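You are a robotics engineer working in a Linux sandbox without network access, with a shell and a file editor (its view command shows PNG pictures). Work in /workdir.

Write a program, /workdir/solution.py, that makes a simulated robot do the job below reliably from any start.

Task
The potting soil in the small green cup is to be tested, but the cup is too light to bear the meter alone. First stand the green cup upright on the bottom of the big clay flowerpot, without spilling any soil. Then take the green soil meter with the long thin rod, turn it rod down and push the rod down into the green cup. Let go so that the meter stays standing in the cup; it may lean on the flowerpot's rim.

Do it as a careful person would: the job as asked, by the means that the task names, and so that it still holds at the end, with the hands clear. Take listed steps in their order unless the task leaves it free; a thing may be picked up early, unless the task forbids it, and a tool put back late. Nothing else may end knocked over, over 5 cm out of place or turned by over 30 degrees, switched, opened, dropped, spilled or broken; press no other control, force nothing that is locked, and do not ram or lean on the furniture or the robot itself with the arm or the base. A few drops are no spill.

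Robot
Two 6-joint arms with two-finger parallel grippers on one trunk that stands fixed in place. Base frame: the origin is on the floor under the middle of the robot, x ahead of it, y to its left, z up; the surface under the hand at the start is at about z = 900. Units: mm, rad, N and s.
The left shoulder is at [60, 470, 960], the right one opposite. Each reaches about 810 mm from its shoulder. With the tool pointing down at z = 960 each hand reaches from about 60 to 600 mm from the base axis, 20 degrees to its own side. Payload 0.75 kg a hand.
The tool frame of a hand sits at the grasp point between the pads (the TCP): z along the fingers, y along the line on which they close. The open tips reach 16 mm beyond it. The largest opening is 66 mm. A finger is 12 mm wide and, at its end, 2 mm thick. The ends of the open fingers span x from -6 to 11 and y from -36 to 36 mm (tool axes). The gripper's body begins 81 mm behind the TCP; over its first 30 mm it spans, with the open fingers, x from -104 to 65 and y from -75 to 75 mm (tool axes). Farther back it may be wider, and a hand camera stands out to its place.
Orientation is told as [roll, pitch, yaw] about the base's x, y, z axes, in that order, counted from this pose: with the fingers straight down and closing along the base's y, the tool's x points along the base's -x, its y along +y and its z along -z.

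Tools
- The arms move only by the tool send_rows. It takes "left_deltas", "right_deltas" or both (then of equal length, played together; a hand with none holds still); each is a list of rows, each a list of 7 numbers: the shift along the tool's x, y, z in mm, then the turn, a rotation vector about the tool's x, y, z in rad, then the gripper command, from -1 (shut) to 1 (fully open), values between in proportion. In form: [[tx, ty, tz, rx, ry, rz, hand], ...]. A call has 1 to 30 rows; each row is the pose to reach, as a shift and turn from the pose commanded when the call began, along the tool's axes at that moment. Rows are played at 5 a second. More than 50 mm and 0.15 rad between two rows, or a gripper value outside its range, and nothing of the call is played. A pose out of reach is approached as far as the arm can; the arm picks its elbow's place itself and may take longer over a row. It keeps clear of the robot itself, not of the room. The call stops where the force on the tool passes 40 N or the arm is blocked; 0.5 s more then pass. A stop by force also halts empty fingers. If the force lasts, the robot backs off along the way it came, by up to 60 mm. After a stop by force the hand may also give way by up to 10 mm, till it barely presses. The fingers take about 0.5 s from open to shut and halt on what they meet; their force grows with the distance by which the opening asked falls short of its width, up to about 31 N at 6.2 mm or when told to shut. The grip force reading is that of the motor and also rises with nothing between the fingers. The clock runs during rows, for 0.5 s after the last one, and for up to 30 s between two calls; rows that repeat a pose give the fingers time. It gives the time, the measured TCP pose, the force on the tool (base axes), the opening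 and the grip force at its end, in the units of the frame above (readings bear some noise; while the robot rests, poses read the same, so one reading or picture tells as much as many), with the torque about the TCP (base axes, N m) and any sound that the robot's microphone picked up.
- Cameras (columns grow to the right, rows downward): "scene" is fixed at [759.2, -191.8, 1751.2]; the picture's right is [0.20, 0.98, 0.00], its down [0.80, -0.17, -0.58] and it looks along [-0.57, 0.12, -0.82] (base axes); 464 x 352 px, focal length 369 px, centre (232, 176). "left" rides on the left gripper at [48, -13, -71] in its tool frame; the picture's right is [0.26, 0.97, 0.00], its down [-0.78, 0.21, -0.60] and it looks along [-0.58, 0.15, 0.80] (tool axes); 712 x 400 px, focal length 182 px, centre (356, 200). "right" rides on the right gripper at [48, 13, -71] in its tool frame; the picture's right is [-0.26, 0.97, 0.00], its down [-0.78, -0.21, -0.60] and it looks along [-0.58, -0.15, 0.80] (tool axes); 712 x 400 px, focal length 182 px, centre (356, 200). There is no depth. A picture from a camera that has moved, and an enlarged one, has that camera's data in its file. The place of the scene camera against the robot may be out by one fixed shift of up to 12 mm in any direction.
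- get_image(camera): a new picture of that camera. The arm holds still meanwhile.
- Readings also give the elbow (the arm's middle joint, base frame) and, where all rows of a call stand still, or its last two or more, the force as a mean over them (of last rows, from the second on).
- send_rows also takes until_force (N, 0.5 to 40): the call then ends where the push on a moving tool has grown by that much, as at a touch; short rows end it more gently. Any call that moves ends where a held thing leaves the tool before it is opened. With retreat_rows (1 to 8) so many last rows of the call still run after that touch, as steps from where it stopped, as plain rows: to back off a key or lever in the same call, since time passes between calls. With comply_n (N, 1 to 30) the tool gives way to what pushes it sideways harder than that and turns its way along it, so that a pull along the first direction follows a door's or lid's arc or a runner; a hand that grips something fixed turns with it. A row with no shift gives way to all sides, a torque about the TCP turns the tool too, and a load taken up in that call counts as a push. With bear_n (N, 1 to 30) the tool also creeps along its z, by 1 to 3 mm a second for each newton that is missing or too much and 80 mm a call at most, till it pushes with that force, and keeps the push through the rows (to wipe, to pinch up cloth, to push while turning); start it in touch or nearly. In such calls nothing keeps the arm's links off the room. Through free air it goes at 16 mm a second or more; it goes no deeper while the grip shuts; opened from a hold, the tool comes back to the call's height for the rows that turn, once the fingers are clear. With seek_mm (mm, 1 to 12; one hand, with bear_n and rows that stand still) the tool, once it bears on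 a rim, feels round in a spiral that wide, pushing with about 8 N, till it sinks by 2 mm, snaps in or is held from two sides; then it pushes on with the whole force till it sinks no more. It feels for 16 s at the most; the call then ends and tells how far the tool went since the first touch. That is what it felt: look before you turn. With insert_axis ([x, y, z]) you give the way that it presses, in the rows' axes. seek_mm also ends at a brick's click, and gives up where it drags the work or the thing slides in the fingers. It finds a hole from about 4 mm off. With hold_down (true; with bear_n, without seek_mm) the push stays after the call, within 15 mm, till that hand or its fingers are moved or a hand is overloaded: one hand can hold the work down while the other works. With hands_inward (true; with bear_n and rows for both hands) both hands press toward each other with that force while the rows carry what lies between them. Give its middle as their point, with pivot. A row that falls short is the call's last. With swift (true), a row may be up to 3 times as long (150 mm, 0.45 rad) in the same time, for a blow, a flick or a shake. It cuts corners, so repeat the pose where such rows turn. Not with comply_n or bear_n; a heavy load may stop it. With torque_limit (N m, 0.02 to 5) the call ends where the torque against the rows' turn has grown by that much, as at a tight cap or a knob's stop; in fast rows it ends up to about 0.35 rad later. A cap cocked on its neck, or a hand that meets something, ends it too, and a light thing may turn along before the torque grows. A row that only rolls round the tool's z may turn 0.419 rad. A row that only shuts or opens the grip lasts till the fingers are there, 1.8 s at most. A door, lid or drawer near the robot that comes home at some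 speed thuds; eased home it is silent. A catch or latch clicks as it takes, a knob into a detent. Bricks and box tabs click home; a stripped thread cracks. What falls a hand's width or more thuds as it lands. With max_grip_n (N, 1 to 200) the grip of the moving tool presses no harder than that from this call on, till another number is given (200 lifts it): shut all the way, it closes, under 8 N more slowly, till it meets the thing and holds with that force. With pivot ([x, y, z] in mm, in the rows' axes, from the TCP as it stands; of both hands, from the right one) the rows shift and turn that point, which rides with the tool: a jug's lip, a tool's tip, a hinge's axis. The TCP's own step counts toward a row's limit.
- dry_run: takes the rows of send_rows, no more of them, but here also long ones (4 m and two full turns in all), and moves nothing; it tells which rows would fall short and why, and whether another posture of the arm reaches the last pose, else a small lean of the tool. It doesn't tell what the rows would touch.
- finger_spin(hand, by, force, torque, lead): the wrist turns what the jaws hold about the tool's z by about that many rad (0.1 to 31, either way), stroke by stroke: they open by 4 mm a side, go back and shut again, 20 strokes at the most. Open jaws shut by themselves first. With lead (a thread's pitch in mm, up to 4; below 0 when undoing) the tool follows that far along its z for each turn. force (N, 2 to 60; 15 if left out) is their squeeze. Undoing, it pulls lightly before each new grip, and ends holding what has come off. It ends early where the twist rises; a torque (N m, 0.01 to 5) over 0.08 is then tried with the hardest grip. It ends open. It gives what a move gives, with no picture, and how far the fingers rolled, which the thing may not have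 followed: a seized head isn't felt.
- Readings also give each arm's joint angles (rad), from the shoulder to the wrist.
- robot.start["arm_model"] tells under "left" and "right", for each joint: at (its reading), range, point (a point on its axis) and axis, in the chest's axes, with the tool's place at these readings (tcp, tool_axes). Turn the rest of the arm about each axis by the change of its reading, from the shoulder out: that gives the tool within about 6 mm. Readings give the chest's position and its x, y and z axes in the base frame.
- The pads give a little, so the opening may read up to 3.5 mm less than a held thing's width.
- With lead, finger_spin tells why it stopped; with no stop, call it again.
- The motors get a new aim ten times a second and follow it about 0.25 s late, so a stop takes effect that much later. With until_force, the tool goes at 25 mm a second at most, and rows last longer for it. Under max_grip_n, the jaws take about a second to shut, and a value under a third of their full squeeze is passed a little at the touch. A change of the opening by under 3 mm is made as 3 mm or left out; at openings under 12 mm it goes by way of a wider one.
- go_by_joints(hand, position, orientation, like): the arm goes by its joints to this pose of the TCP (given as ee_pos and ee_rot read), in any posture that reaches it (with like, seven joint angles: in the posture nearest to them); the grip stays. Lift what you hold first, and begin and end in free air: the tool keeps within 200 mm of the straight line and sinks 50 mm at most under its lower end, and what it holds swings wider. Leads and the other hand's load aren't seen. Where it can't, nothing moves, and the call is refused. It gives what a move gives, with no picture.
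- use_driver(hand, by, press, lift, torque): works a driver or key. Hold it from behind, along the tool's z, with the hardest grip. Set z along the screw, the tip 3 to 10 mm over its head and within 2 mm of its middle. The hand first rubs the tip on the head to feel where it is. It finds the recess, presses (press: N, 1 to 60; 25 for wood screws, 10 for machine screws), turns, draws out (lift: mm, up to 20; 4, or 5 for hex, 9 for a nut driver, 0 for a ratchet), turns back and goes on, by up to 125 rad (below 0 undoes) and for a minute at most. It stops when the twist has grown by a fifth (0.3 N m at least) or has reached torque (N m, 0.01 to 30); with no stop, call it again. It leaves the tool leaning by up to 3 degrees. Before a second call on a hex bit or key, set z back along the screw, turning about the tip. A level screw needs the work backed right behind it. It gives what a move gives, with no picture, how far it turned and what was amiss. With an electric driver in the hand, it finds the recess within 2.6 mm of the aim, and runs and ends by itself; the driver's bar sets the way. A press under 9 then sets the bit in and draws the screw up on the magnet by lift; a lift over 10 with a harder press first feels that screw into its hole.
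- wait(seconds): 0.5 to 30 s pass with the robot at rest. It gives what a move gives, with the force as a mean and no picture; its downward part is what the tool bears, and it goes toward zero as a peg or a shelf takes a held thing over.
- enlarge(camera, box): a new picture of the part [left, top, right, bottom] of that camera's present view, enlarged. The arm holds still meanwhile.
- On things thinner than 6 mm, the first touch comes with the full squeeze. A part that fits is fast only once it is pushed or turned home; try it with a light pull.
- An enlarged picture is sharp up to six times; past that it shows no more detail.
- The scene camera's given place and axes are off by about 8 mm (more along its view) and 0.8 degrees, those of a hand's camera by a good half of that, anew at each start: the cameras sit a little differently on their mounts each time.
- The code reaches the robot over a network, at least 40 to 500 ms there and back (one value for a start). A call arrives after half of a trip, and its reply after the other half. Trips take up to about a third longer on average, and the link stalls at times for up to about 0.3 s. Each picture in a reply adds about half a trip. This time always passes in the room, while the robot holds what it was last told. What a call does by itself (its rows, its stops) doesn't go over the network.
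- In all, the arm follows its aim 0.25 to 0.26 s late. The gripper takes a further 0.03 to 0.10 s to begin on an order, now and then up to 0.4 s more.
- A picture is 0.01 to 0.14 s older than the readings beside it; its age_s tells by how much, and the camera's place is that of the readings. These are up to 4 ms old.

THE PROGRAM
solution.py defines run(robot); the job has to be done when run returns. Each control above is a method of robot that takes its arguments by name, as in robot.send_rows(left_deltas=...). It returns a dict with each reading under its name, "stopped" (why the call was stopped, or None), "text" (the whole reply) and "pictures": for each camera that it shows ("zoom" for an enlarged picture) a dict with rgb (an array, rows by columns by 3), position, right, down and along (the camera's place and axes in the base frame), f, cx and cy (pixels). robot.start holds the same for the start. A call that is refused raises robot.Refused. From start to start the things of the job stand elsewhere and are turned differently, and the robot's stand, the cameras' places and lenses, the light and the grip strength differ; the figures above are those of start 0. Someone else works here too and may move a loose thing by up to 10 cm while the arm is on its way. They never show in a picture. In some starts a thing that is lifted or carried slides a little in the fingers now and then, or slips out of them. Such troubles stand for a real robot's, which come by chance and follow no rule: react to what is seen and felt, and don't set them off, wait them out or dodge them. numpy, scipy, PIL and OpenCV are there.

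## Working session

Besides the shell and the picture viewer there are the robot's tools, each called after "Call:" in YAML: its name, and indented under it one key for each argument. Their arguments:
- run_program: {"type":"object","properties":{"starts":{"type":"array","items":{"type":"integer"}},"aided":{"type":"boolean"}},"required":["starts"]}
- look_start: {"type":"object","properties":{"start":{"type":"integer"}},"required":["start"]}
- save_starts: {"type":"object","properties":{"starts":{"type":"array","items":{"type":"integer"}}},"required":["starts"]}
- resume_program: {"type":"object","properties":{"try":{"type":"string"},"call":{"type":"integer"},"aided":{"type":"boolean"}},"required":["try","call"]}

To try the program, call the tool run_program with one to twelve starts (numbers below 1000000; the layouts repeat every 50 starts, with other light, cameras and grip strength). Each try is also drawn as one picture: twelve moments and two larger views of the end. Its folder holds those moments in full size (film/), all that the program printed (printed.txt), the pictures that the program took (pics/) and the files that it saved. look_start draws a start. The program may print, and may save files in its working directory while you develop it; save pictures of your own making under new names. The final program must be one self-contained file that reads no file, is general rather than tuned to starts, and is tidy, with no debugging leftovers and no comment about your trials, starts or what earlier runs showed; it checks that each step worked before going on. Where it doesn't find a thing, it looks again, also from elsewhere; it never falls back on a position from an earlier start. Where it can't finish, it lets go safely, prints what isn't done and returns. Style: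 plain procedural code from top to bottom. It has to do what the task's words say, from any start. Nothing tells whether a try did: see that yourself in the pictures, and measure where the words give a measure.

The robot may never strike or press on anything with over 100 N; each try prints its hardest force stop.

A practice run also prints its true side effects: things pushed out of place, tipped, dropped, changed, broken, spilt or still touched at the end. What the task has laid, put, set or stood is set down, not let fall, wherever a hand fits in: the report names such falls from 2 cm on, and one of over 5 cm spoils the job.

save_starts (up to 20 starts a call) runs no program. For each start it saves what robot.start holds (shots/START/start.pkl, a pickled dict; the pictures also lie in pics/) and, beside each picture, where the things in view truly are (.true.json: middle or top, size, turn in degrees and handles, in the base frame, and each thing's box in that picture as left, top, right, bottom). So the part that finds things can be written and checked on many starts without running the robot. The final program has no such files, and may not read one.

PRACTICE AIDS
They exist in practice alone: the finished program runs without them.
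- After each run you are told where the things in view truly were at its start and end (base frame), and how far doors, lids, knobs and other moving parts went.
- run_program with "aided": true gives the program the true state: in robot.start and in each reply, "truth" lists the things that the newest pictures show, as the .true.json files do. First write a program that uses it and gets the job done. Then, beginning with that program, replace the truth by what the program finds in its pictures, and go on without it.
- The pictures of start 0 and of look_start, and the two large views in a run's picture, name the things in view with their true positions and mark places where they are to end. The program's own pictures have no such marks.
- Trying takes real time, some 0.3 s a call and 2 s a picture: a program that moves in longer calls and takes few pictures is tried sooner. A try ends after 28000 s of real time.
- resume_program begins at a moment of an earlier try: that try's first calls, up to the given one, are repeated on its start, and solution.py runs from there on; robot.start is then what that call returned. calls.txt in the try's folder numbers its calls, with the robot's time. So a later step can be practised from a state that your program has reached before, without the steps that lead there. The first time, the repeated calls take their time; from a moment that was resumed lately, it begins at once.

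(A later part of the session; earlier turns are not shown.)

```bash
cd /workdir && cat src/c_move.py src/d_plan.py
```

```text
# ---------------------------------------------------------------- looking

def hand_view(w, hand):
    return make_view(w, hand, w["robot"].get_image(camera=hand)["pictures"][hand])


def scene_view(w, around=None, radius=170):
    """The whole picture of the scene camera, or an enlarged part around a point."""
    if around is not None:
        whole = w["robot"].start["pictures"]["scene"]
        size = np.array(whole["rgb"].shape[1::-1])
        point = carry(inverse(w["poses"]["scene"]), around)
        half = size * min(0.5, radius * whole["f"] / max(point[2], 100) / size[1])
        middle = np.clip(whole["f"] * point[:2] / max(point[2], 100) + (whole["cx"], whole["cy"]), half, size - half)
        if half[0] < 0.45 * size[0]:
            box = [int(round(v)) for v in (*(middle - half), *(middle + half))]
            return make_view(w, "scene", w["robot"].enlarge(camera="scene", box=box)["pictures"]["zoom"])
    return make_view(w, "scene", w["robot"].get_image(camera="scene")["pictures"]["scene"])


# ---------------------------------------------------------------- the arms

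LINK_TO_TOOL = np.array([[0.0, 0, 1], [0, 1, 0], [-1, 0, 0]])


def arm_of(w, hand):
    """The shoulder's place and the lengths of upper arm, forearm and hand."""
    if hand + " arm" not in w:
        start = w["robot"].start
        model = start["arm_model"][hand]
        chain = np.array([model["point"][1], model["point"][3], model["point"][5], model["tcp"]])
        w[hand + " arm"] = (chain[0] + start["chest position"], *np.linalg.norm(np.diff(chain, axis=0), axis=1))
    return w[hand + " arm"]


def joints_of(w, hand, pose):
    """Elbow-up joint angles in degrees: swing, upper arm's rise, elbow's bend and the wrist's roll, bend, roll.
    Also how many mm the arm is short of being stretched out."""
    shoulder, upper, fore, tool = arm_of(w, hand)
    wrist = pose[:3, 3] - tool * pose[:3, 2] - shoulder
    span = np.linalg.norm(wrist)
    bend = np.arccos(np.clip((span ** 2 - upper ** 2 - fore ** 2) / (2 * upper * fore), -1, 1))
    rise = np.arcsin(wrist[2] / span) + np.arctan2(fore * np.sin(bend), upper + fore * np.cos(bend))
    swing = bearing(wrist)
    m = (turn(UP, swing) @ turn((0, 1, 0), np.degrees(bend - rise))).T @ pose[:3, :3] @ LINK_TO_TOOL.T
    wrist_angles = np.arctan2(m[1, 0], -m[2, 0]), np.arccos(np.clip(m[0, 0], -1, 1)), np.arctan2(m[0, 1], m[0, 2])
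    return np.r_[swing, np.degrees([rise, bend, *wrist_angles])], upper + fore - span


def pose_at(w, hand, joints):
    """The hand's pose, as read, at these joint angles."""
    shoulder, upper, fore, tool = arm_of(w, hand)
    along, across = (1, 0, 0), (0, 1, 0)
    upper_axes = turn(UP, joints[0]) @ turn(across, -joints[1])
    fore_axes = upper_axes @ turn(across, joints[2])
    axes = fore_axes @ turn(along, joints[3]) @ turn(across, joints[4]) @ turn(along, joints[5])
    return pose_of(shoulder + upper * upper_axes[:, 0] + fore * fore_axes[:, 0] + tool * axes[:, 0],
                   axes @ LINK_TO_TOOL)


def as_read(w, hand, pose):
    """What the readings will be when the hand truly has this pose."""
    error = w["poses"][hand]
    return pose_of(pose[:3, 3] - error[:3, 3], error[:3, :3].T @ pose[:3, :3])


def as_true(w, hand, read):
    error = w["poses"][hand]
    return pose_of(read[:3, 3] + error[:3, 3], error[:3, :3] @ read[:3, :3])


def slack(w, hand, pose):
    """How far the pose is from the nearest limit of the arm, in mm or degrees; below 0 it is out of reach."""
    (swing, rise, bend, roll, wrist, twist), stretch = joints_of(w, hand, as_read(w, hand, pose))
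    return min(stretch - 4, 100 - abs(swing), rise - 11, 140 - bend, 172 - abs(roll), wrist - 12, 123 - wrist,
               172 - abs(twist))


def play(w, hand, waypoints, speed=100):
    """Move through true poses, starting and ending gently. Returns why the move was stopped, or None."""
    path = [w["read"][hand]] + [as_read(w, hand, pose) for pose in waypoints]
    legs = [difference(a, b) for a, b in zip(path, path[1:])]
    rows_needed = [max(np.linalg.norm(leg[:3]) * 5 / speed, np.linalg.norm(leg[3:]) / min(0.1, speed / 900), 1e-6)
                   for leg in legs]
    marks = np.r_[0, np.cumsum(rows_needed)]
    count = int(np.ceil(marks[-1])) + (2 if marks[-1] > 2 else 0)
    pace = np.minimum(3, np.minimum(np.arange(1, count + 1), np.arange(count, 0, -1)))
    targets = []
    for mark in marks[-1] * np.cumsum(pace) / pace.sum():
        k = min(np.searchsorted(marks, mark, side="right") - 1, len(legs) - 1)
        targets.append(nudged(path[k], legs[k] * (mark - marks[k]) / rows_needed[k]))
    origin, grip = path[0], 2 * w["opening"][hand] / FULL_OPENING - 1
    for chunk in np.array_split(np.array(targets), 1 + (count - 1) // 30):
        rows = [[*difference(np.eye(4), inverse(origin) @ target).tolist(), grip] for target in chunk]
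        try:
            stopped = take_readings(w, w["robot"].send_rows(**{hand + "_deltas": rows}))["stopped"]
        except w["robot"].Refused:
            stopped = "refused"
        if stopped:
            return stopped
        origin = chunk[-1]
    return None


def settle(w, hand, pose):
    """The soft joints come to rest off their aim: correct a few times. Returns the distance that is left."""
    for _ in range(3):
        mm, degrees = apart(hand_pose(w, hand), pose)
        if mm < 2.5 and degrees < 2.5 or mm > 25 or play(w, hand, [pose]):
            break
    return apart(hand_pose(w, hand), pose)[0]


def set_fingers(w, hand, opening):
    w["opening"][hand] = opening
    rows = [[0, 0, 0, 0, 0, 0, 2 * opening / FULL_OPENING - 1]] * 3
    take_readings(w, w["robot"].send_rows(**{hand + "_deltas": rows}))
    return w["readings"][hand + "_grip_width"]


# ---------------------------------------------------------------- planning

def standing(w, but=None):
    """The things that have been seen and aren't in a hand."""
    return [name for name in PARTS if name in w["seen"] and name != but and not w["holder"].get(name)]


def hand_and_load(w, hand):
    """Points on the hand and on what it holds, in the hand's frame."""
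    load = [carry(w["poses"][name], SURFACE[name]) for name in SURFACE if w["holder"].get(name) == hand]
    return np.vstack([hand_points(w["opening"][hand]), *load])


def room(w, points, names):
    """Each point's distance from the nearest of the named things; below 0 within a wall."""
    gaps = [np.full(len(points), 200.0)]
    for name in names:
        local = carry(inverse(w["poses"][name]), points)
        if name == "meter":
            gaps.append(np.linalg.norm(np.maximum(abs(local) - HOUSING, 0), axis=1))
            gaps.append(np.linalg.norm(local - np.clip(local, 0, (ROD_TIP, 0, 0)), axis=1) - 2)
        else:
            inside, outside = WALLS[name]
            radius, z, height = np.hypot(local[:, 0], local[:, 1]), local[:, 2], outside[0][-1]
            sideways = np.maximum(np.interp(z, *inside) - radius, radius - np.interp(z, *outside))
            gaps.append(np.where(z > height, np.hypot(np.maximum(sideways, 0), z - height), sideways))
    return np.min(gaps, 0)


def headroom(w, points):
    """How high points are above the worktop, with each thing on it taken as a steep hill."""
    gaps = [points[..., 2] - TABLE_Z - 30, points[..., 0] - FREE_X[0], FREE_X[1] - points[..., 0]]
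    for name in standing(w):
        hull = carry(w["poses"][name], np.vstack(PARTS[name]))
        middle = hull[:, :2].mean(0)
        beyond = np.linalg.norm(points[..., :2] - middle, axis=-1) - np.linalg.norm(hull[:, :2] - middle, axis=1).max()
        gaps.append(points[..., 2] - hull[:, 2].max() + 3 * np.maximum(beyond, 0))
    return np.min(gaps, 0)


def route(w, hand, goal):
    """Poses through free air to the goal: a line in joint angles, bowed so that it keeps clear. None if blocked."""
    body, with_cup = hand_and_load(w, hand)[::2], w["holder"].get("cup") == hand
    first, last = (joints_of(w, hand, as_read(w, hand, pose))[0] for pose in (hand_pose(w, hand), goal))
    t = np.linspace(0, 1, 17)[:, None]

    def poses(bow):
        line = first + t * (last - first) + 6 * t * (1 - t) * ((1 - t) * bow[:6] + t * bow[6:])
        return [as_true(w, hand, pose_at(w, hand, joints)) for joints in line]

    def margins(bow):
        path = poses(bow)
        tilts = [angle_between(pose[:3, :3] @ w["poses"]["cup"][:3, 2], UP) * with_cup for pose in path]
        return np.c_[headroom(w, np.array([carry(pose, body) for pose in path])).min(1),
                     [3 * slack(w, hand, pose) for pose in path], 3 * (45 - np.array(tilts))]

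    bow = least_squares(lambda b: np.r_[np.maximum(0, [35, 15, 20] - margins(b)[1:-1]).ravel(), 0.4 * b],
                        np.zeros(12), x_scale=10.0, ftol=0.01, max_nfev=25).x
    left = margins(bow)
    return poses(bow)[1:] if (left.min(0) > np.minimum(np.minimum(left[0], left[-1]) - 8, [10, 0, 0])).all() else None


def eased(w, hand, foot, grip, body, walls, firmness):
    """A held thing's pose near foot and as high that keeps off the walls and in reach, and the margin that is left.
    The hand's pose (grip) and the points (body) are given in its frame. Firmness holds against shifts and turns."""
    def pose(p):
        return nudged(foot, np.r_[p[:2], 0, np.radians(p[2:])])

    def margins(p):
        return room(w, carry(pose(p), body), walls), slack(w, hand, pose(p) @ grip)

    def faults(p):
        gaps, reach = margins(p)
        return np.r_[6 * np.exp(-gaps / 6), 3 * max(0, 4 - reach), 0.15 * max(0, 25 - reach), np.multiply(firmness, p)]

    best = least_squares(faults, np.zeros(5), bounds=(-12, 12), x_scale=3.0, ftol=1e-3, max_nfev=25).x
    gaps, reach = margins(best)
    return pose(best), min(gaps.min(), 2 * reach + 4)


def way_up(w, hand, foot, grip, body, walls):
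    """Poses of a held thing from foot to above the pot, each eased off the walls, and the least margin on the way."""
    way, least = [foot], np.inf
    while way[-1][2, 3] < TABLE_Z + POT_HEIGHT + 20:
        step = (10 + 0.05 * (way[-1][2, 3] - foot[2, 3])) / max(way[-1][2, 2], 0.5)
        pose, margin = eased(w, hand, shifted(way[-1], step * way[-1][:3, 2]), grip, body, walls, (.3, .3, .4, .4, .4))
        way, least = way + [pose], min(least, margin)
    return way, least


def cup_grasp(hand, azimuth):
    """The hand's pose in the cup's frame when it pinches the wall at this azimuth, its camera over the opening."""
    outward = heading(azimuth)
    closing = outward if hand == "left" else -outward
    axes = turn(np.cross(UP, outward), 3) @ np.c_[np.cross(UP, closing), closing, -UP]
    return pose_of(outward * (CUP_RIM - 1.5) + UP * (CUP_HEIGHT - 7) - 4 * axes[:, 0], axes)


def meter_grasp(pitch, roll=0, along=0, flip=0):
    """The hand's pose in the meter's frame when it takes the housing by its sides, its camera looking at the tip."""
    axes = turn((1, 0, 0), roll) @ turn(UP, flip) @ turn((0, 1, 0), -pitch) @ TOOL_DOWN
    lowest = (np.vstack(both(FINGER_END, 52)) @ axes[2]).min()
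    pads = axes @ PADS
    return pose_of((along - pads[0], -pads[1], 3 - HOUSING[2] - lowest), axes)


def cup_plan(w, hand, grip):
    """The hand's way from the cup's place on the pot's floor up to a height of the cup's foot, and its margin."""
    grip = pose_of(axes=turn(UP, -bearing(grip[:3, 3]))) @ grip
    body = np.vstack([carry(grip, hand_points(CUP_RELEASE)), SURFACE["cup"] * [0.92, 0.92, 1]])
    floor = w["poses"]["pot"][:3, 3] + POT_FLOOR * UP
    # With reach to spare, the hand goes in where it leaves the cup near the other arm, which brings the meter.
    own, other = arm_of(w, hand)[0] - floor, arm_of(w, OTHER_HAND[hand])[0] - floor
    spare = np.clip((570 - np.linalg.norm(own)) / 90, 0, 0.8)
    side = bearing((1 - spare) * unit(own) - spare * unit(other))
    foot = pose_of(floor - 8 * heading(side), turn(UP, side))
    foot, margin = eased(w, hand, foot, grip, body, ["pot"], (.5, .5, 4, 4, .2))
    way, least = way_up(w, hand, foot, grip, body, ["pot"])
    return [pose @ grip for pose in way], min(margin, least)


def leaning(tip, toward, lean):
    """The frame of the rod's tip when the meter stands there, faces that way and leans that way."""
    return pose_of(tip, turn(UP, toward) @ turn((0, 1, 0), lean))


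def withdrawn(pose, toward):
    return shifted(pose, 90 * heading(toward) + 50 * UP)


def cup_offset(w, toward):
    return (w["poses"]["cup"][:3, 3] - w["poses"]["pot"][:3, 3]) @ heading(toward)


def meter_facing(w, hand, grip):
    """The way that the meter should face and lean: one that suits the arm, and best where the cup is near the rim."""
    grip = inverse(TIP_FRAME) @ grip
    tip, points = carry(w["poses"]["cup"], (0, 0, CUP_FLOOR)), hand_points(FULL_OPENING)

    def worth(toward):
        leant = leaning(tip, toward, 22) @ grip
        poses = [leaning(tip, toward, 8) @ grip, leant, withdrawn(leant, toward)]
        margin = min(*[slack(w, hand, pose) for pose in poses], headroom(w, carry(poses[-1], points)).min())
        return min(margin, 18 + 0.1 * margin) + 0.8 * cup_offset(w, toward)

    return max(range(0, 360, 8), key=worth)


def tip_place(w, toward):
    """Where the rod's tip goes: so far back that the leaning rod passes the cup's rim and the pot bears the meter."""
    forward = np.clip(1.2 * cup_offset(w, toward) - 5, -8, 4)
    return carry(w["poses"]["cup"], (0, 0, CUP_FLOOR)) + forward * heading(toward)


def meter_plan(w, hand, grip, toward):
    """The hand's way from the meter's place in the cup up to a height of the rod's tip, and its margin."""
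    grip = inverse(TIP_FRAME) @ grip
    body = np.vstack([carry(grip, hand_points(FULL_OPENING)), carry(inverse(TIP_FRAME), SURFACE["meter"])])
    foot = leaning(tip_place(w, toward), toward, 10)
    foot, margin = eased(w, hand, foot, grip, body, ["pot", "cup"], (2, 2, .6, .6, .3))
    way, least = way_up(w, hand, foot, grip, body, ["pot", "cup"])
    return [pose @ grip for pose in way], min(margin, least)


def entry_plan(w, hand, name, grip, toward=None):
    if name == "cup":
        return cup_plan(w, hand, grip)
    return meter_plan(w, hand, grip, meter_facing(w, hand, grip) if toward is None else toward)


def grasp_margin(w, hand, name, pose):
    """What is left of reach and room when the hand goes along its fingers to take a thing with this pose."""
    poses = [pose, backed(pose, 45), shifted(pose, 35 * UP)]
    points = np.vstack([carry(p, hand_points(PICK_OPENING[name])[::2]) for p in poses])
    return min(*[slack(w, hand, p) for p in poses], room(w, points, standing(w, name)).min() - 3,
               FREE_X[1] - points[:, 0].max(), 3 * (points[:, 2].min() - TABLE_Z + 6))


def grasps(hand, name, final):
    """Grasps in the thing's frame, each with a price. Only final ones serve to put the meter in the cup."""
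    if name == "cup":
        return [(cup_grasp(hand, azimuth), 0) for azimuth in range(0, 360, 15)]
    return [(meter_grasp(pitch, roll, along, flip), 0.2 * abs(pitch - 25 * final) + 0.6 * abs(roll) + 0.2 * abs(along))
            for pitch in ((25, 35, 15, 5) if final else (0, 15, -15, 30, -30)) for roll in (0, 6, -6, 12, -12)
            for along in (0, -15, 15) for flip in ((0,) if final else (0, 180))]


def best_grasp(w, hand, name, pose, final):
    """The best grasp of the thing at this pose, or None if there is none with room and reach."""
    best, best_worth = None, -np.inf
    for grasp, price in grasps(hand, name, final):
        margin = grasp_margin(w, hand, name, pose @ grasp)
        worth = min(margin, 12 + 0.1 * margin) - price
        if margin > 1 and worth > best_worth:
            best, best_worth = grasp, worth
    return best


def usual_grasp(w, hand, name, pose):
    if name == "cup":
        return cup_grasp(hand, bearing(carry(inverse(pose), arm_of(w, hand)[0])))
    return meter_grasp(25)


def free_spots(w, name):
    """Poses of a thing on parts of the worktop that are seen to be bare, or lie behind the job's own things."""
    view = scene_view(w)
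    own = drawn(view, [part for each in standing(w) for part in in_view(w, view, each, PARTS[each])])
    bare = (view["pale"] | grown(own, 7)).astype(np.uint8)
    bare = cv2.morphologyEx(bare, cv2.MORPH_CLOSE, np.ones((5, 5), np.uint8))
    under = rings([(25, 0), (55, 0)], 16) if name == "cup" else grid(np.linspace(-55, 190, 12), (-35, 0, 35), [-11])
    spots = [pose_of(place, turn(UP, yaw))
             for place in grid(range(w["edge"] + 57, 480, 25), range(-330, 400, 30), [TABLE_Z + REST_HEIGHT[name]])
             for yaw in range(0, 360, 30)]
    return [spot for spot in spots
            if carry(spot, under)[:, 0].min() > w["edge"] and share(w, view, bare, carry(spot, under)) > 0.95
            and room(w, carry(spot, SURFACE[name]), standing(w, name)).min() > 20]


def best_spot(w, hand, name, grip, spots, next_hand):
    """The spot where the hand, with this grip, can set a thing down and from which next_hand can best go on."""
    def worth(spot):
        now = grasp_margin(w, hand, name, spot @ grip)
        if now < 1:
            return -np.inf
        then = grasp_margin(w, next_hand, name, spot @ usual_grasp(w, next_hand, name, spot))
        return min(now, then, 14) - 0.01 * sum(apart(thing_pose(w, name), spot))

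    worths = [worth(spot) for spot in spots]
    return spots[np.argmax(worths)] if max(worths, default=-np.inf) > -np.inf else None
```

```bash
cd /workdir && cat src/e_steps.py
```

```text
# ---------------------------------------------------------------- getting about

def travel(w, hand, goal):
    path = route(w, hand, goal)
    return path is not None and not play(w, hand, path, 150)


def way_out(w, hand):
    """Poses that bring the hand and its load up to the height of the pot's rim, keeping off what stands around."""
    here = hand_pose(w, hand)
    points = carry(here, hand_and_load(w, hand))
    foot = pose_of(points[points[:, 2].argmin()])
    grip = inverse(foot) @ here
    return [pose @ grip for pose in way_up(w, hand, foot, grip, carry(inverse(foot), points), standing(w))[0][1:]]


def rise(w, hand):
    way = way_out(w, hand)
    return not way or not play(w, hand, way, 70)


def park(w, hand):
    home = pose_of(arm_of(w, hand)[0] + (240, 0, 200), TOOL_DOWN)
    return apart(hand_pose(w, hand), home)[0] < 50 or rise(w, hand) and travel(w, hand, home)


def lookouts(w, hand):
    """Poses from which a hand's camera overlooks its side of the worktop."""
    inward = -1 if hand == "left" else 1
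    return [pose_of(arm_of(w, hand)[0] + reach * heading(inward * swing) + 200 * UP,
                    turn(UP, inward * swing) @ TOOL_DOWN) for reach, swing in ((300, 35), (420, 60))]


# ---------------------------------------------------------------- finding

def find(w, name):
    """Look for a thing on the worktop: where it last was, then all over with the arms aside, then from the hands."""
    if name in w["seen"] and locate(w, scene_view(w, w["poses"][name][:3, 3] + 40 * UP, 200), name):
        return True
    idle = [hand for hand in HANDS if hand not in w["holder"].values()]
    for hand in idle if name in w["seen"] else ():
        park(w, hand)
    for y in (-220, 40, 300) if name == "meter" else (170, -100, 400):
        if locate(w, scene_view(w, (400, y, TABLE_Z), 210), name):
            return True
    for hand in idle[::-1] if name == "meter" else idle:
        found = locate(w, hand_view(w, hand), name) or any(
            travel(w, hand, pose) and locate(w, hand_view(w, hand), name) for pose in lookouts(w, hand))
        park(w, hand)
        if found:
            return True
    return False


def first_look(w):
    """From the first pictures: how the hand cameras sit, where pot and cup stand and where the worktop begins."""
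    views = {camera: make_view(w, camera, picture) for camera, picture in w["robot"].start["pictures"].items()}
    calibrated = {hand: calibrate_camera(w, views[hand]) for hand in HANDS}
    for name in ("pot", "cup"):
        locate(w, views["scene"], name)
        for hand in HANDS:
            if calibrated[hand]:
                (track if name in w["seen"] else locate)(w, views[hand], name)
    w["edge"] = max(near_edge(w, views["scene"]), near_edge(w, views["left"]))
    for hand in HANDS:
        if not calibrated[hand]:
            any(travel(w, hand, pose) and calibrate_camera(w, hand_view(w, hand)) for pose in lookouts(w, hand))
            park(w, hand)


def cup_in_pot(w, view):
    """Whether the picture shows the cup upright on the pot's floor."""
    return try_at(w, view, "cup", pose_of(w["poses"]["pot"][:3, 3] + POT_FLOOR * UP), (6, 6, 1), (0.3, 0.3, 0.1))


# ---------------------------------------------------------------- taking up and setting down

def let_go(w, hand, name, opening):
    pose = thing_pose(w, name)
    set_fingers(w, hand, opening)
    w["holder"][name] = None
    reset(w, name, pose, 3, 2)


def still_held(w, hand, name, view=None):
    """Check the load in a picture. If it is gone, open the hand."""
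    if in_fingers(w, view or hand_view(w, hand), name) or in_fingers(w, hand_view(w, hand), name):
        return True
    let_go(w, hand, name, PICK_OPENING[name])
    rest = pose_of((*w["poses"][name][:2, 3], TABLE_Z + REST_HEIGHT[name]), turn(UP, bearing(w["poses"][name][:3, 0])))
    reset(w, name, rest, (3, 3, 0.3), 0.1)
    return False


def hover(w, hand, name, final):
    """Bring the open hand over a thing and return the grasp that it is ready for, or None."""
    w["opening"][hand] = PICK_OPENING[name]
    for _ in range(3):
        place = w["poses"][name]
        grasp = best_grasp(w, hand, name, place, final)
        if grasp is None:
            return None
        height = next((h for h in (100, 80, 60) if slack(w, hand, backed(place @ grasp, h)) > 5), 45)
        if not travel(w, hand, backed(place @ grasp, height)):
            return None
        view = hand_view(w, hand)
        track(w, view, "pot")
        if not locate(w, view, name):
            return None
        mm, degrees = apart(place, w["poses"][name])
        if mm < 25 and degrees < 10 and (name == "cup" or not final or rod_in_sight(w, view)):
            return grasp
    return None


def press_down(w, hand, name, height, pushes=5):
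    """Go down until the held thing's lowest point is at this height. Returns how far above it the thing stays."""
    def gap():
        return carry(thing_pose(w, name), SURFACE[name])[:, 2].min() - height

    for _ in range(pushes):
        before = gap()
        if before < 0.5 or play(w, hand, [shifted(hand_pose(w, hand), -min(before + 1.5, 8) * UP)], 25):
            break
        if before - gap() < 0.7:
            break
    return gap()


def set_down(w, hand, name, spot):
    """Lower the held thing onto a spot of the worktop right below it, and let go."""
    play(w, hand, [shifted(spot, height * UP) @ inverse(w["poses"][name]) for height in (15, 2)], 40)
    if still_held(w, hand, name) and press_down(w, hand, name, TABLE_Z - 2) < 15:
        let_go(w, hand, name, PICK_OPENING[name])
        reset(w, name, spot, (6, 6, 0.3), (0.1, 0.1, 0.1 + 4 * (name == "meter")))
    rise(w, hand)


def lay_aside(w, hand, name, spots, next_hand):
    """Carry the held thing to a free spot of the worktop and set it down."""
    spot = best_spot(w, hand, name, inverse(w["poses"][name]), spots, next_hand)
    if spot is not None and rise(w, hand) and travel(w, hand, shifted(spot, 40 * UP) @ inverse(w["poses"][name])):
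        view = hand_view(w, hand)
        track(w, view, "pot")
        if still_held(w, hand, name, view):
            set_down(w, hand, name, spot)


def lift(w, hand, name, place):
    """Lift what was just gripped. If it slides toward the fingertips, put it back in its place."""
    way = way_out(w, hand)
    for first, last in ((0, 4), (4, len(way))):
        play(w, hand, way[first:last], 80 if first else 50)
        if not still_held(w, hand, name):
            return False
        if grip_depth(name, w["poses"][name]) < FIRM_DEPTH[name]:
            if first:
                play(w, hand, way[first:last][::-1], 80)
            set_down(w, hand, name, place)
            return False
    return True


def pick(w, hand, name, final):
    """Take a thing from the worktop and lift it."""
    park(w, OTHER_HAND[hand])
    grasp = hover(w, hand, name, final)
    if grasp is None:
        return False
    for height in (40, 15, 0):
        place = w["poses"][name]
        if play(w, hand, [backed(place @ grasp, height)], 50):
            return False
        if height and not (locate(w, hand_view(w, hand), name) and apart(place, w["poses"][name])[0] < 10):
            return False
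    if settle(w, hand, place @ grasp) > 8:
        return False
    set_fingers(w, hand, 0)
    reset(w, name, inverse(hand_pose(w, hand)) @ place, 4, 4)
    w["holder"][name] = hand
    return still_held(w, hand, name) and lift(w, hand, name, place)


def fetch(w, name, leeway):
    """Take a thing in a hand that can put it in the pot, or else lay it where such a hand can take it."""
    place = w["poses"][name]
    margins = {hand: entry_plan(w, hand, name, usual_grasp(w, hand, name, place))[1] for hand in HANDS}
    enough = min(1, max(margins.values()) - 1) - leeway
    able = [hand for hand in (HANDS if name == "cup" else HANDS[::-1]) if margins[hand] > enough]
    for hand in able:
        if best_grasp(w, hand, name, place, True) is not None:
            pick(w, hand, name, True)
            return
    for hand in able[0], OTHER_HAND[able[0]]:
        grasp = best_grasp(w, hand, name, place, False)
        spots = free_spots(w, name) if grasp is not None and all([park(w, each) for each in HANDS]) else []
        spot = best_spot(w, hand, name, grasp, spots, able[0])
        if spot is not None and (leeway or best_grasp(w, able[0], name, spot, True) is not None):
            if pick(w, hand, name, False):
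                lay_aside(w, hand, name, spots, able[0])
            return


# ---------------------------------------------------------------- the job

def pot_view(w, above=0):
    """The scene camera's enlarged picture of the pot and of so many mm above its rim."""
    return scene_view(w, w["poses"]["pot"][:3, 3] + (POT_HEIGHT - 30 + above / 2) * UP, 115 + above / 3)


def look_into_pot(w, hand, name):
    """Check the load and what it goes into. Returns how far that has moved, or None if something is missing."""
    target = "pot" if name == "cup" else "cup"
    view, before = hand_view(w, hand), w["poses"][target]
    if not still_held(w, hand, name, view):
        return None
    loosen(w, "pot", (0.7, 0.7, 0), 0)
    views, seen = [view], track(w, view, "pot") or name == "cup" and locate(w, view, "pot")
    if name == "meter" or not seen:
        views.append(pot_view(w, thing_pose(w, name)[2, 3] + 60 - TABLE_Z - POT_HEIGHT))
        seen = track(w, views[1], "pot") or seen
    if not (seen or locate(w, view, "pot") or find(w, "pot")):
        return None
    if name == "meter":
        in_fingers(w, views[1], "meter")
        if apart(w["poses"]["cup"], w["poses"]["pot"])[0] > 22 and not any(cup_in_pot(w, v) for v in views):
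            return None
    return apart(before, w["poses"][target])[0]


def lower(w, hand, name, stops, toward=None):
    """Bring the load over the pot and down to its place in stages, looking at each."""
    def plan():
        return entry_plan(w, hand, name, inverse(w["poses"][name]), toward)

    for _ in range(3):
        way, margin = plan()
        moved = look_into_pot(w, hand, name) if margin > -8 and travel(w, hand, way[-1]) else None
        if moved is None or moved < 15:
            break
    level = len(way)
    for stop in stops:
        if moved is None or moved > 15:
            return False
        way, margin = plan()
        if margin < -8 or play(w, hand, way[stop:level][::-1], 60 if stop else 25):
            return False
        level, moved = stop, look_into_pot(w, hand, name)
    return moved is not None and moved < 15


def stand_cup(w, hand):
    """Set the held cup on the pot's floor, let go and see that it stands there."""
    if not lower(w, hand, "cup", (7, 2, 0)) or press_down(w, hand, "cup", TABLE_Z + POT_FLOOR) > 10:
        return False
    let_go(w, hand, "cup", CUP_RELEASE)
    rise(w, hand)
    view = hand_view(w, hand)
    return locate(w, view, "pot") and cup_in_pot(w, view)


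def tip_in_soil(w):
    tip = carry(inverse(w["poses"]["cup"]) @ thing_pose(w, "meter"), (ROD_TIP, 0, 0))
    return np.hypot(*tip[:2]) < CUP_FOOT + 2 and -8 < tip[2] < 24


def lean_on_rim(w, hand, toward):
    """Tip the meter about the end of its rod until it all but touches the pot's rim."""
    frame = thing_pose(w, "meter") @ TIP_FRAME
    grip, surface = inverse(frame) @ hand_pose(w, hand), carry(inverse(TIP_FRAME), SURFACE["meter"])
    tip, lean = tip_place(w, toward) + UP, 10
    while lean < 35 and room(w, carry(leaning(tip, toward, lean + 1), surface), ["pot"]).min() > 2.5:
        lean += 1
    poses = [leaning(tip, toward, a) @ grip for a in np.linspace(10, lean, 4)[1:]]
    if play(w, hand, poses, 40):
        return False
    settle(w, hand, poses[-1])
    return True


def meter_in_cup(w, views):
    """Whether the pictures show the meter standing with its rod in the soil."""
    trial = supposing(w)
    allow_turn(trial, "meter", carry(w["poses"]["meter"], (ROD_TIP, 0, 0)), (6, 6, 4), 8)
    for view in views:
        track(trial, view, "pot")
    seen = [track(trial, view, "meter", 30) for view in views]
    if not (any(seen) and tip_in_soil(trial) and angle_between(trial["poses"]["meter"][:3, 0], -UP) < 45):
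        return False
    w.update(trial)
    return True


def stand_meter(w, hand):
    """Push the held meter's rod down into the soil, lean it on the pot, let go and see that it stays."""
    toward = meter_facing(w, hand, inverse(w["poses"]["meter"]))
    if not lower(w, hand, "meter", (9, 5, 0), toward):
        return False
    press_down(w, hand, "meter", w["poses"]["cup"][2, 3] + CUP_FLOOR + 2)
    if not tip_in_soil(w) or not lean_on_rim(w, hand, toward) or look_into_pot(w, hand, "meter") is None:
        return False
    let_go(w, hand, "meter", FULL_OPENING)
    play(w, hand, [withdrawn(hand_pose(w, hand), toward)], 50)
    w["robot"].wait(seconds=2)
    return meter_in_cup(w, [pot_view(w, 100), hand_view(w, hand)])


def put_in(w, name, leeway):
    """One attempt to bring a thing from the worktop to its place. If it fails, the thing is laid down again."""
    if not find(w, "pot"):
        return False
    if not w["holder"].get(name):
        view = pot_view(w, 60 * (name == "meter"))
        if cup_in_pot(w, view) and (name == "cup" or name in w["seen"] and meter_in_cup(w, [view])):
            return True
        if name == "meter" and apart(w["poses"]["cup"], w["poses"]["pot"])[0] > 22 or not find(w, name):
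            return False
        fetch(w, name, leeway)
    hand = w["holder"].get(name)
    for _ in range(2):
        if w["holder"].get(name) and (stand_cup if name == "cup" else stand_meter)(w, hand):
            return True
        if w["holder"].get(name) and still_held(w, hand, name):
            rise(w, hand)
    for each in HANDS:
        rise(w, each)
    if w["holder"].get(name):
        lay_aside(w, hand, name, free_spots(w, name), hand)
    return False


def clear_hands(w):
    """Set down what is still held, on whatever lies below it, and take both hands away."""
    for name in ("cup", "meter"):
        hand = w["holder"].get(name)
        if hand:
            press_down(w, hand, name, TABLE_Z - 2, 60)
            let_go(w, hand, name, PICK_OPENING[name])
    for hand in HANDS:
        park(w, hand)


def run(robot):
    w = new_world(robot)
    first_look(w)
    find(w, "meter")
    for name, shortfall in (("cup", "the cup isn't in the flowerpot, and the meter isn't in the cup"),
                            ("meter", "the cup is in the flowerpot, but the meter wasn't seen to stand in it")):
        done = any(put_in(w, name, leeway) for leeway in LEEWAYS)
        clear_hands(w)
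        if not done:
            print("Not done:", shortfall)
            return
    print("Done: the cup stands in the flowerpot, and the meter stands in the cup")
```

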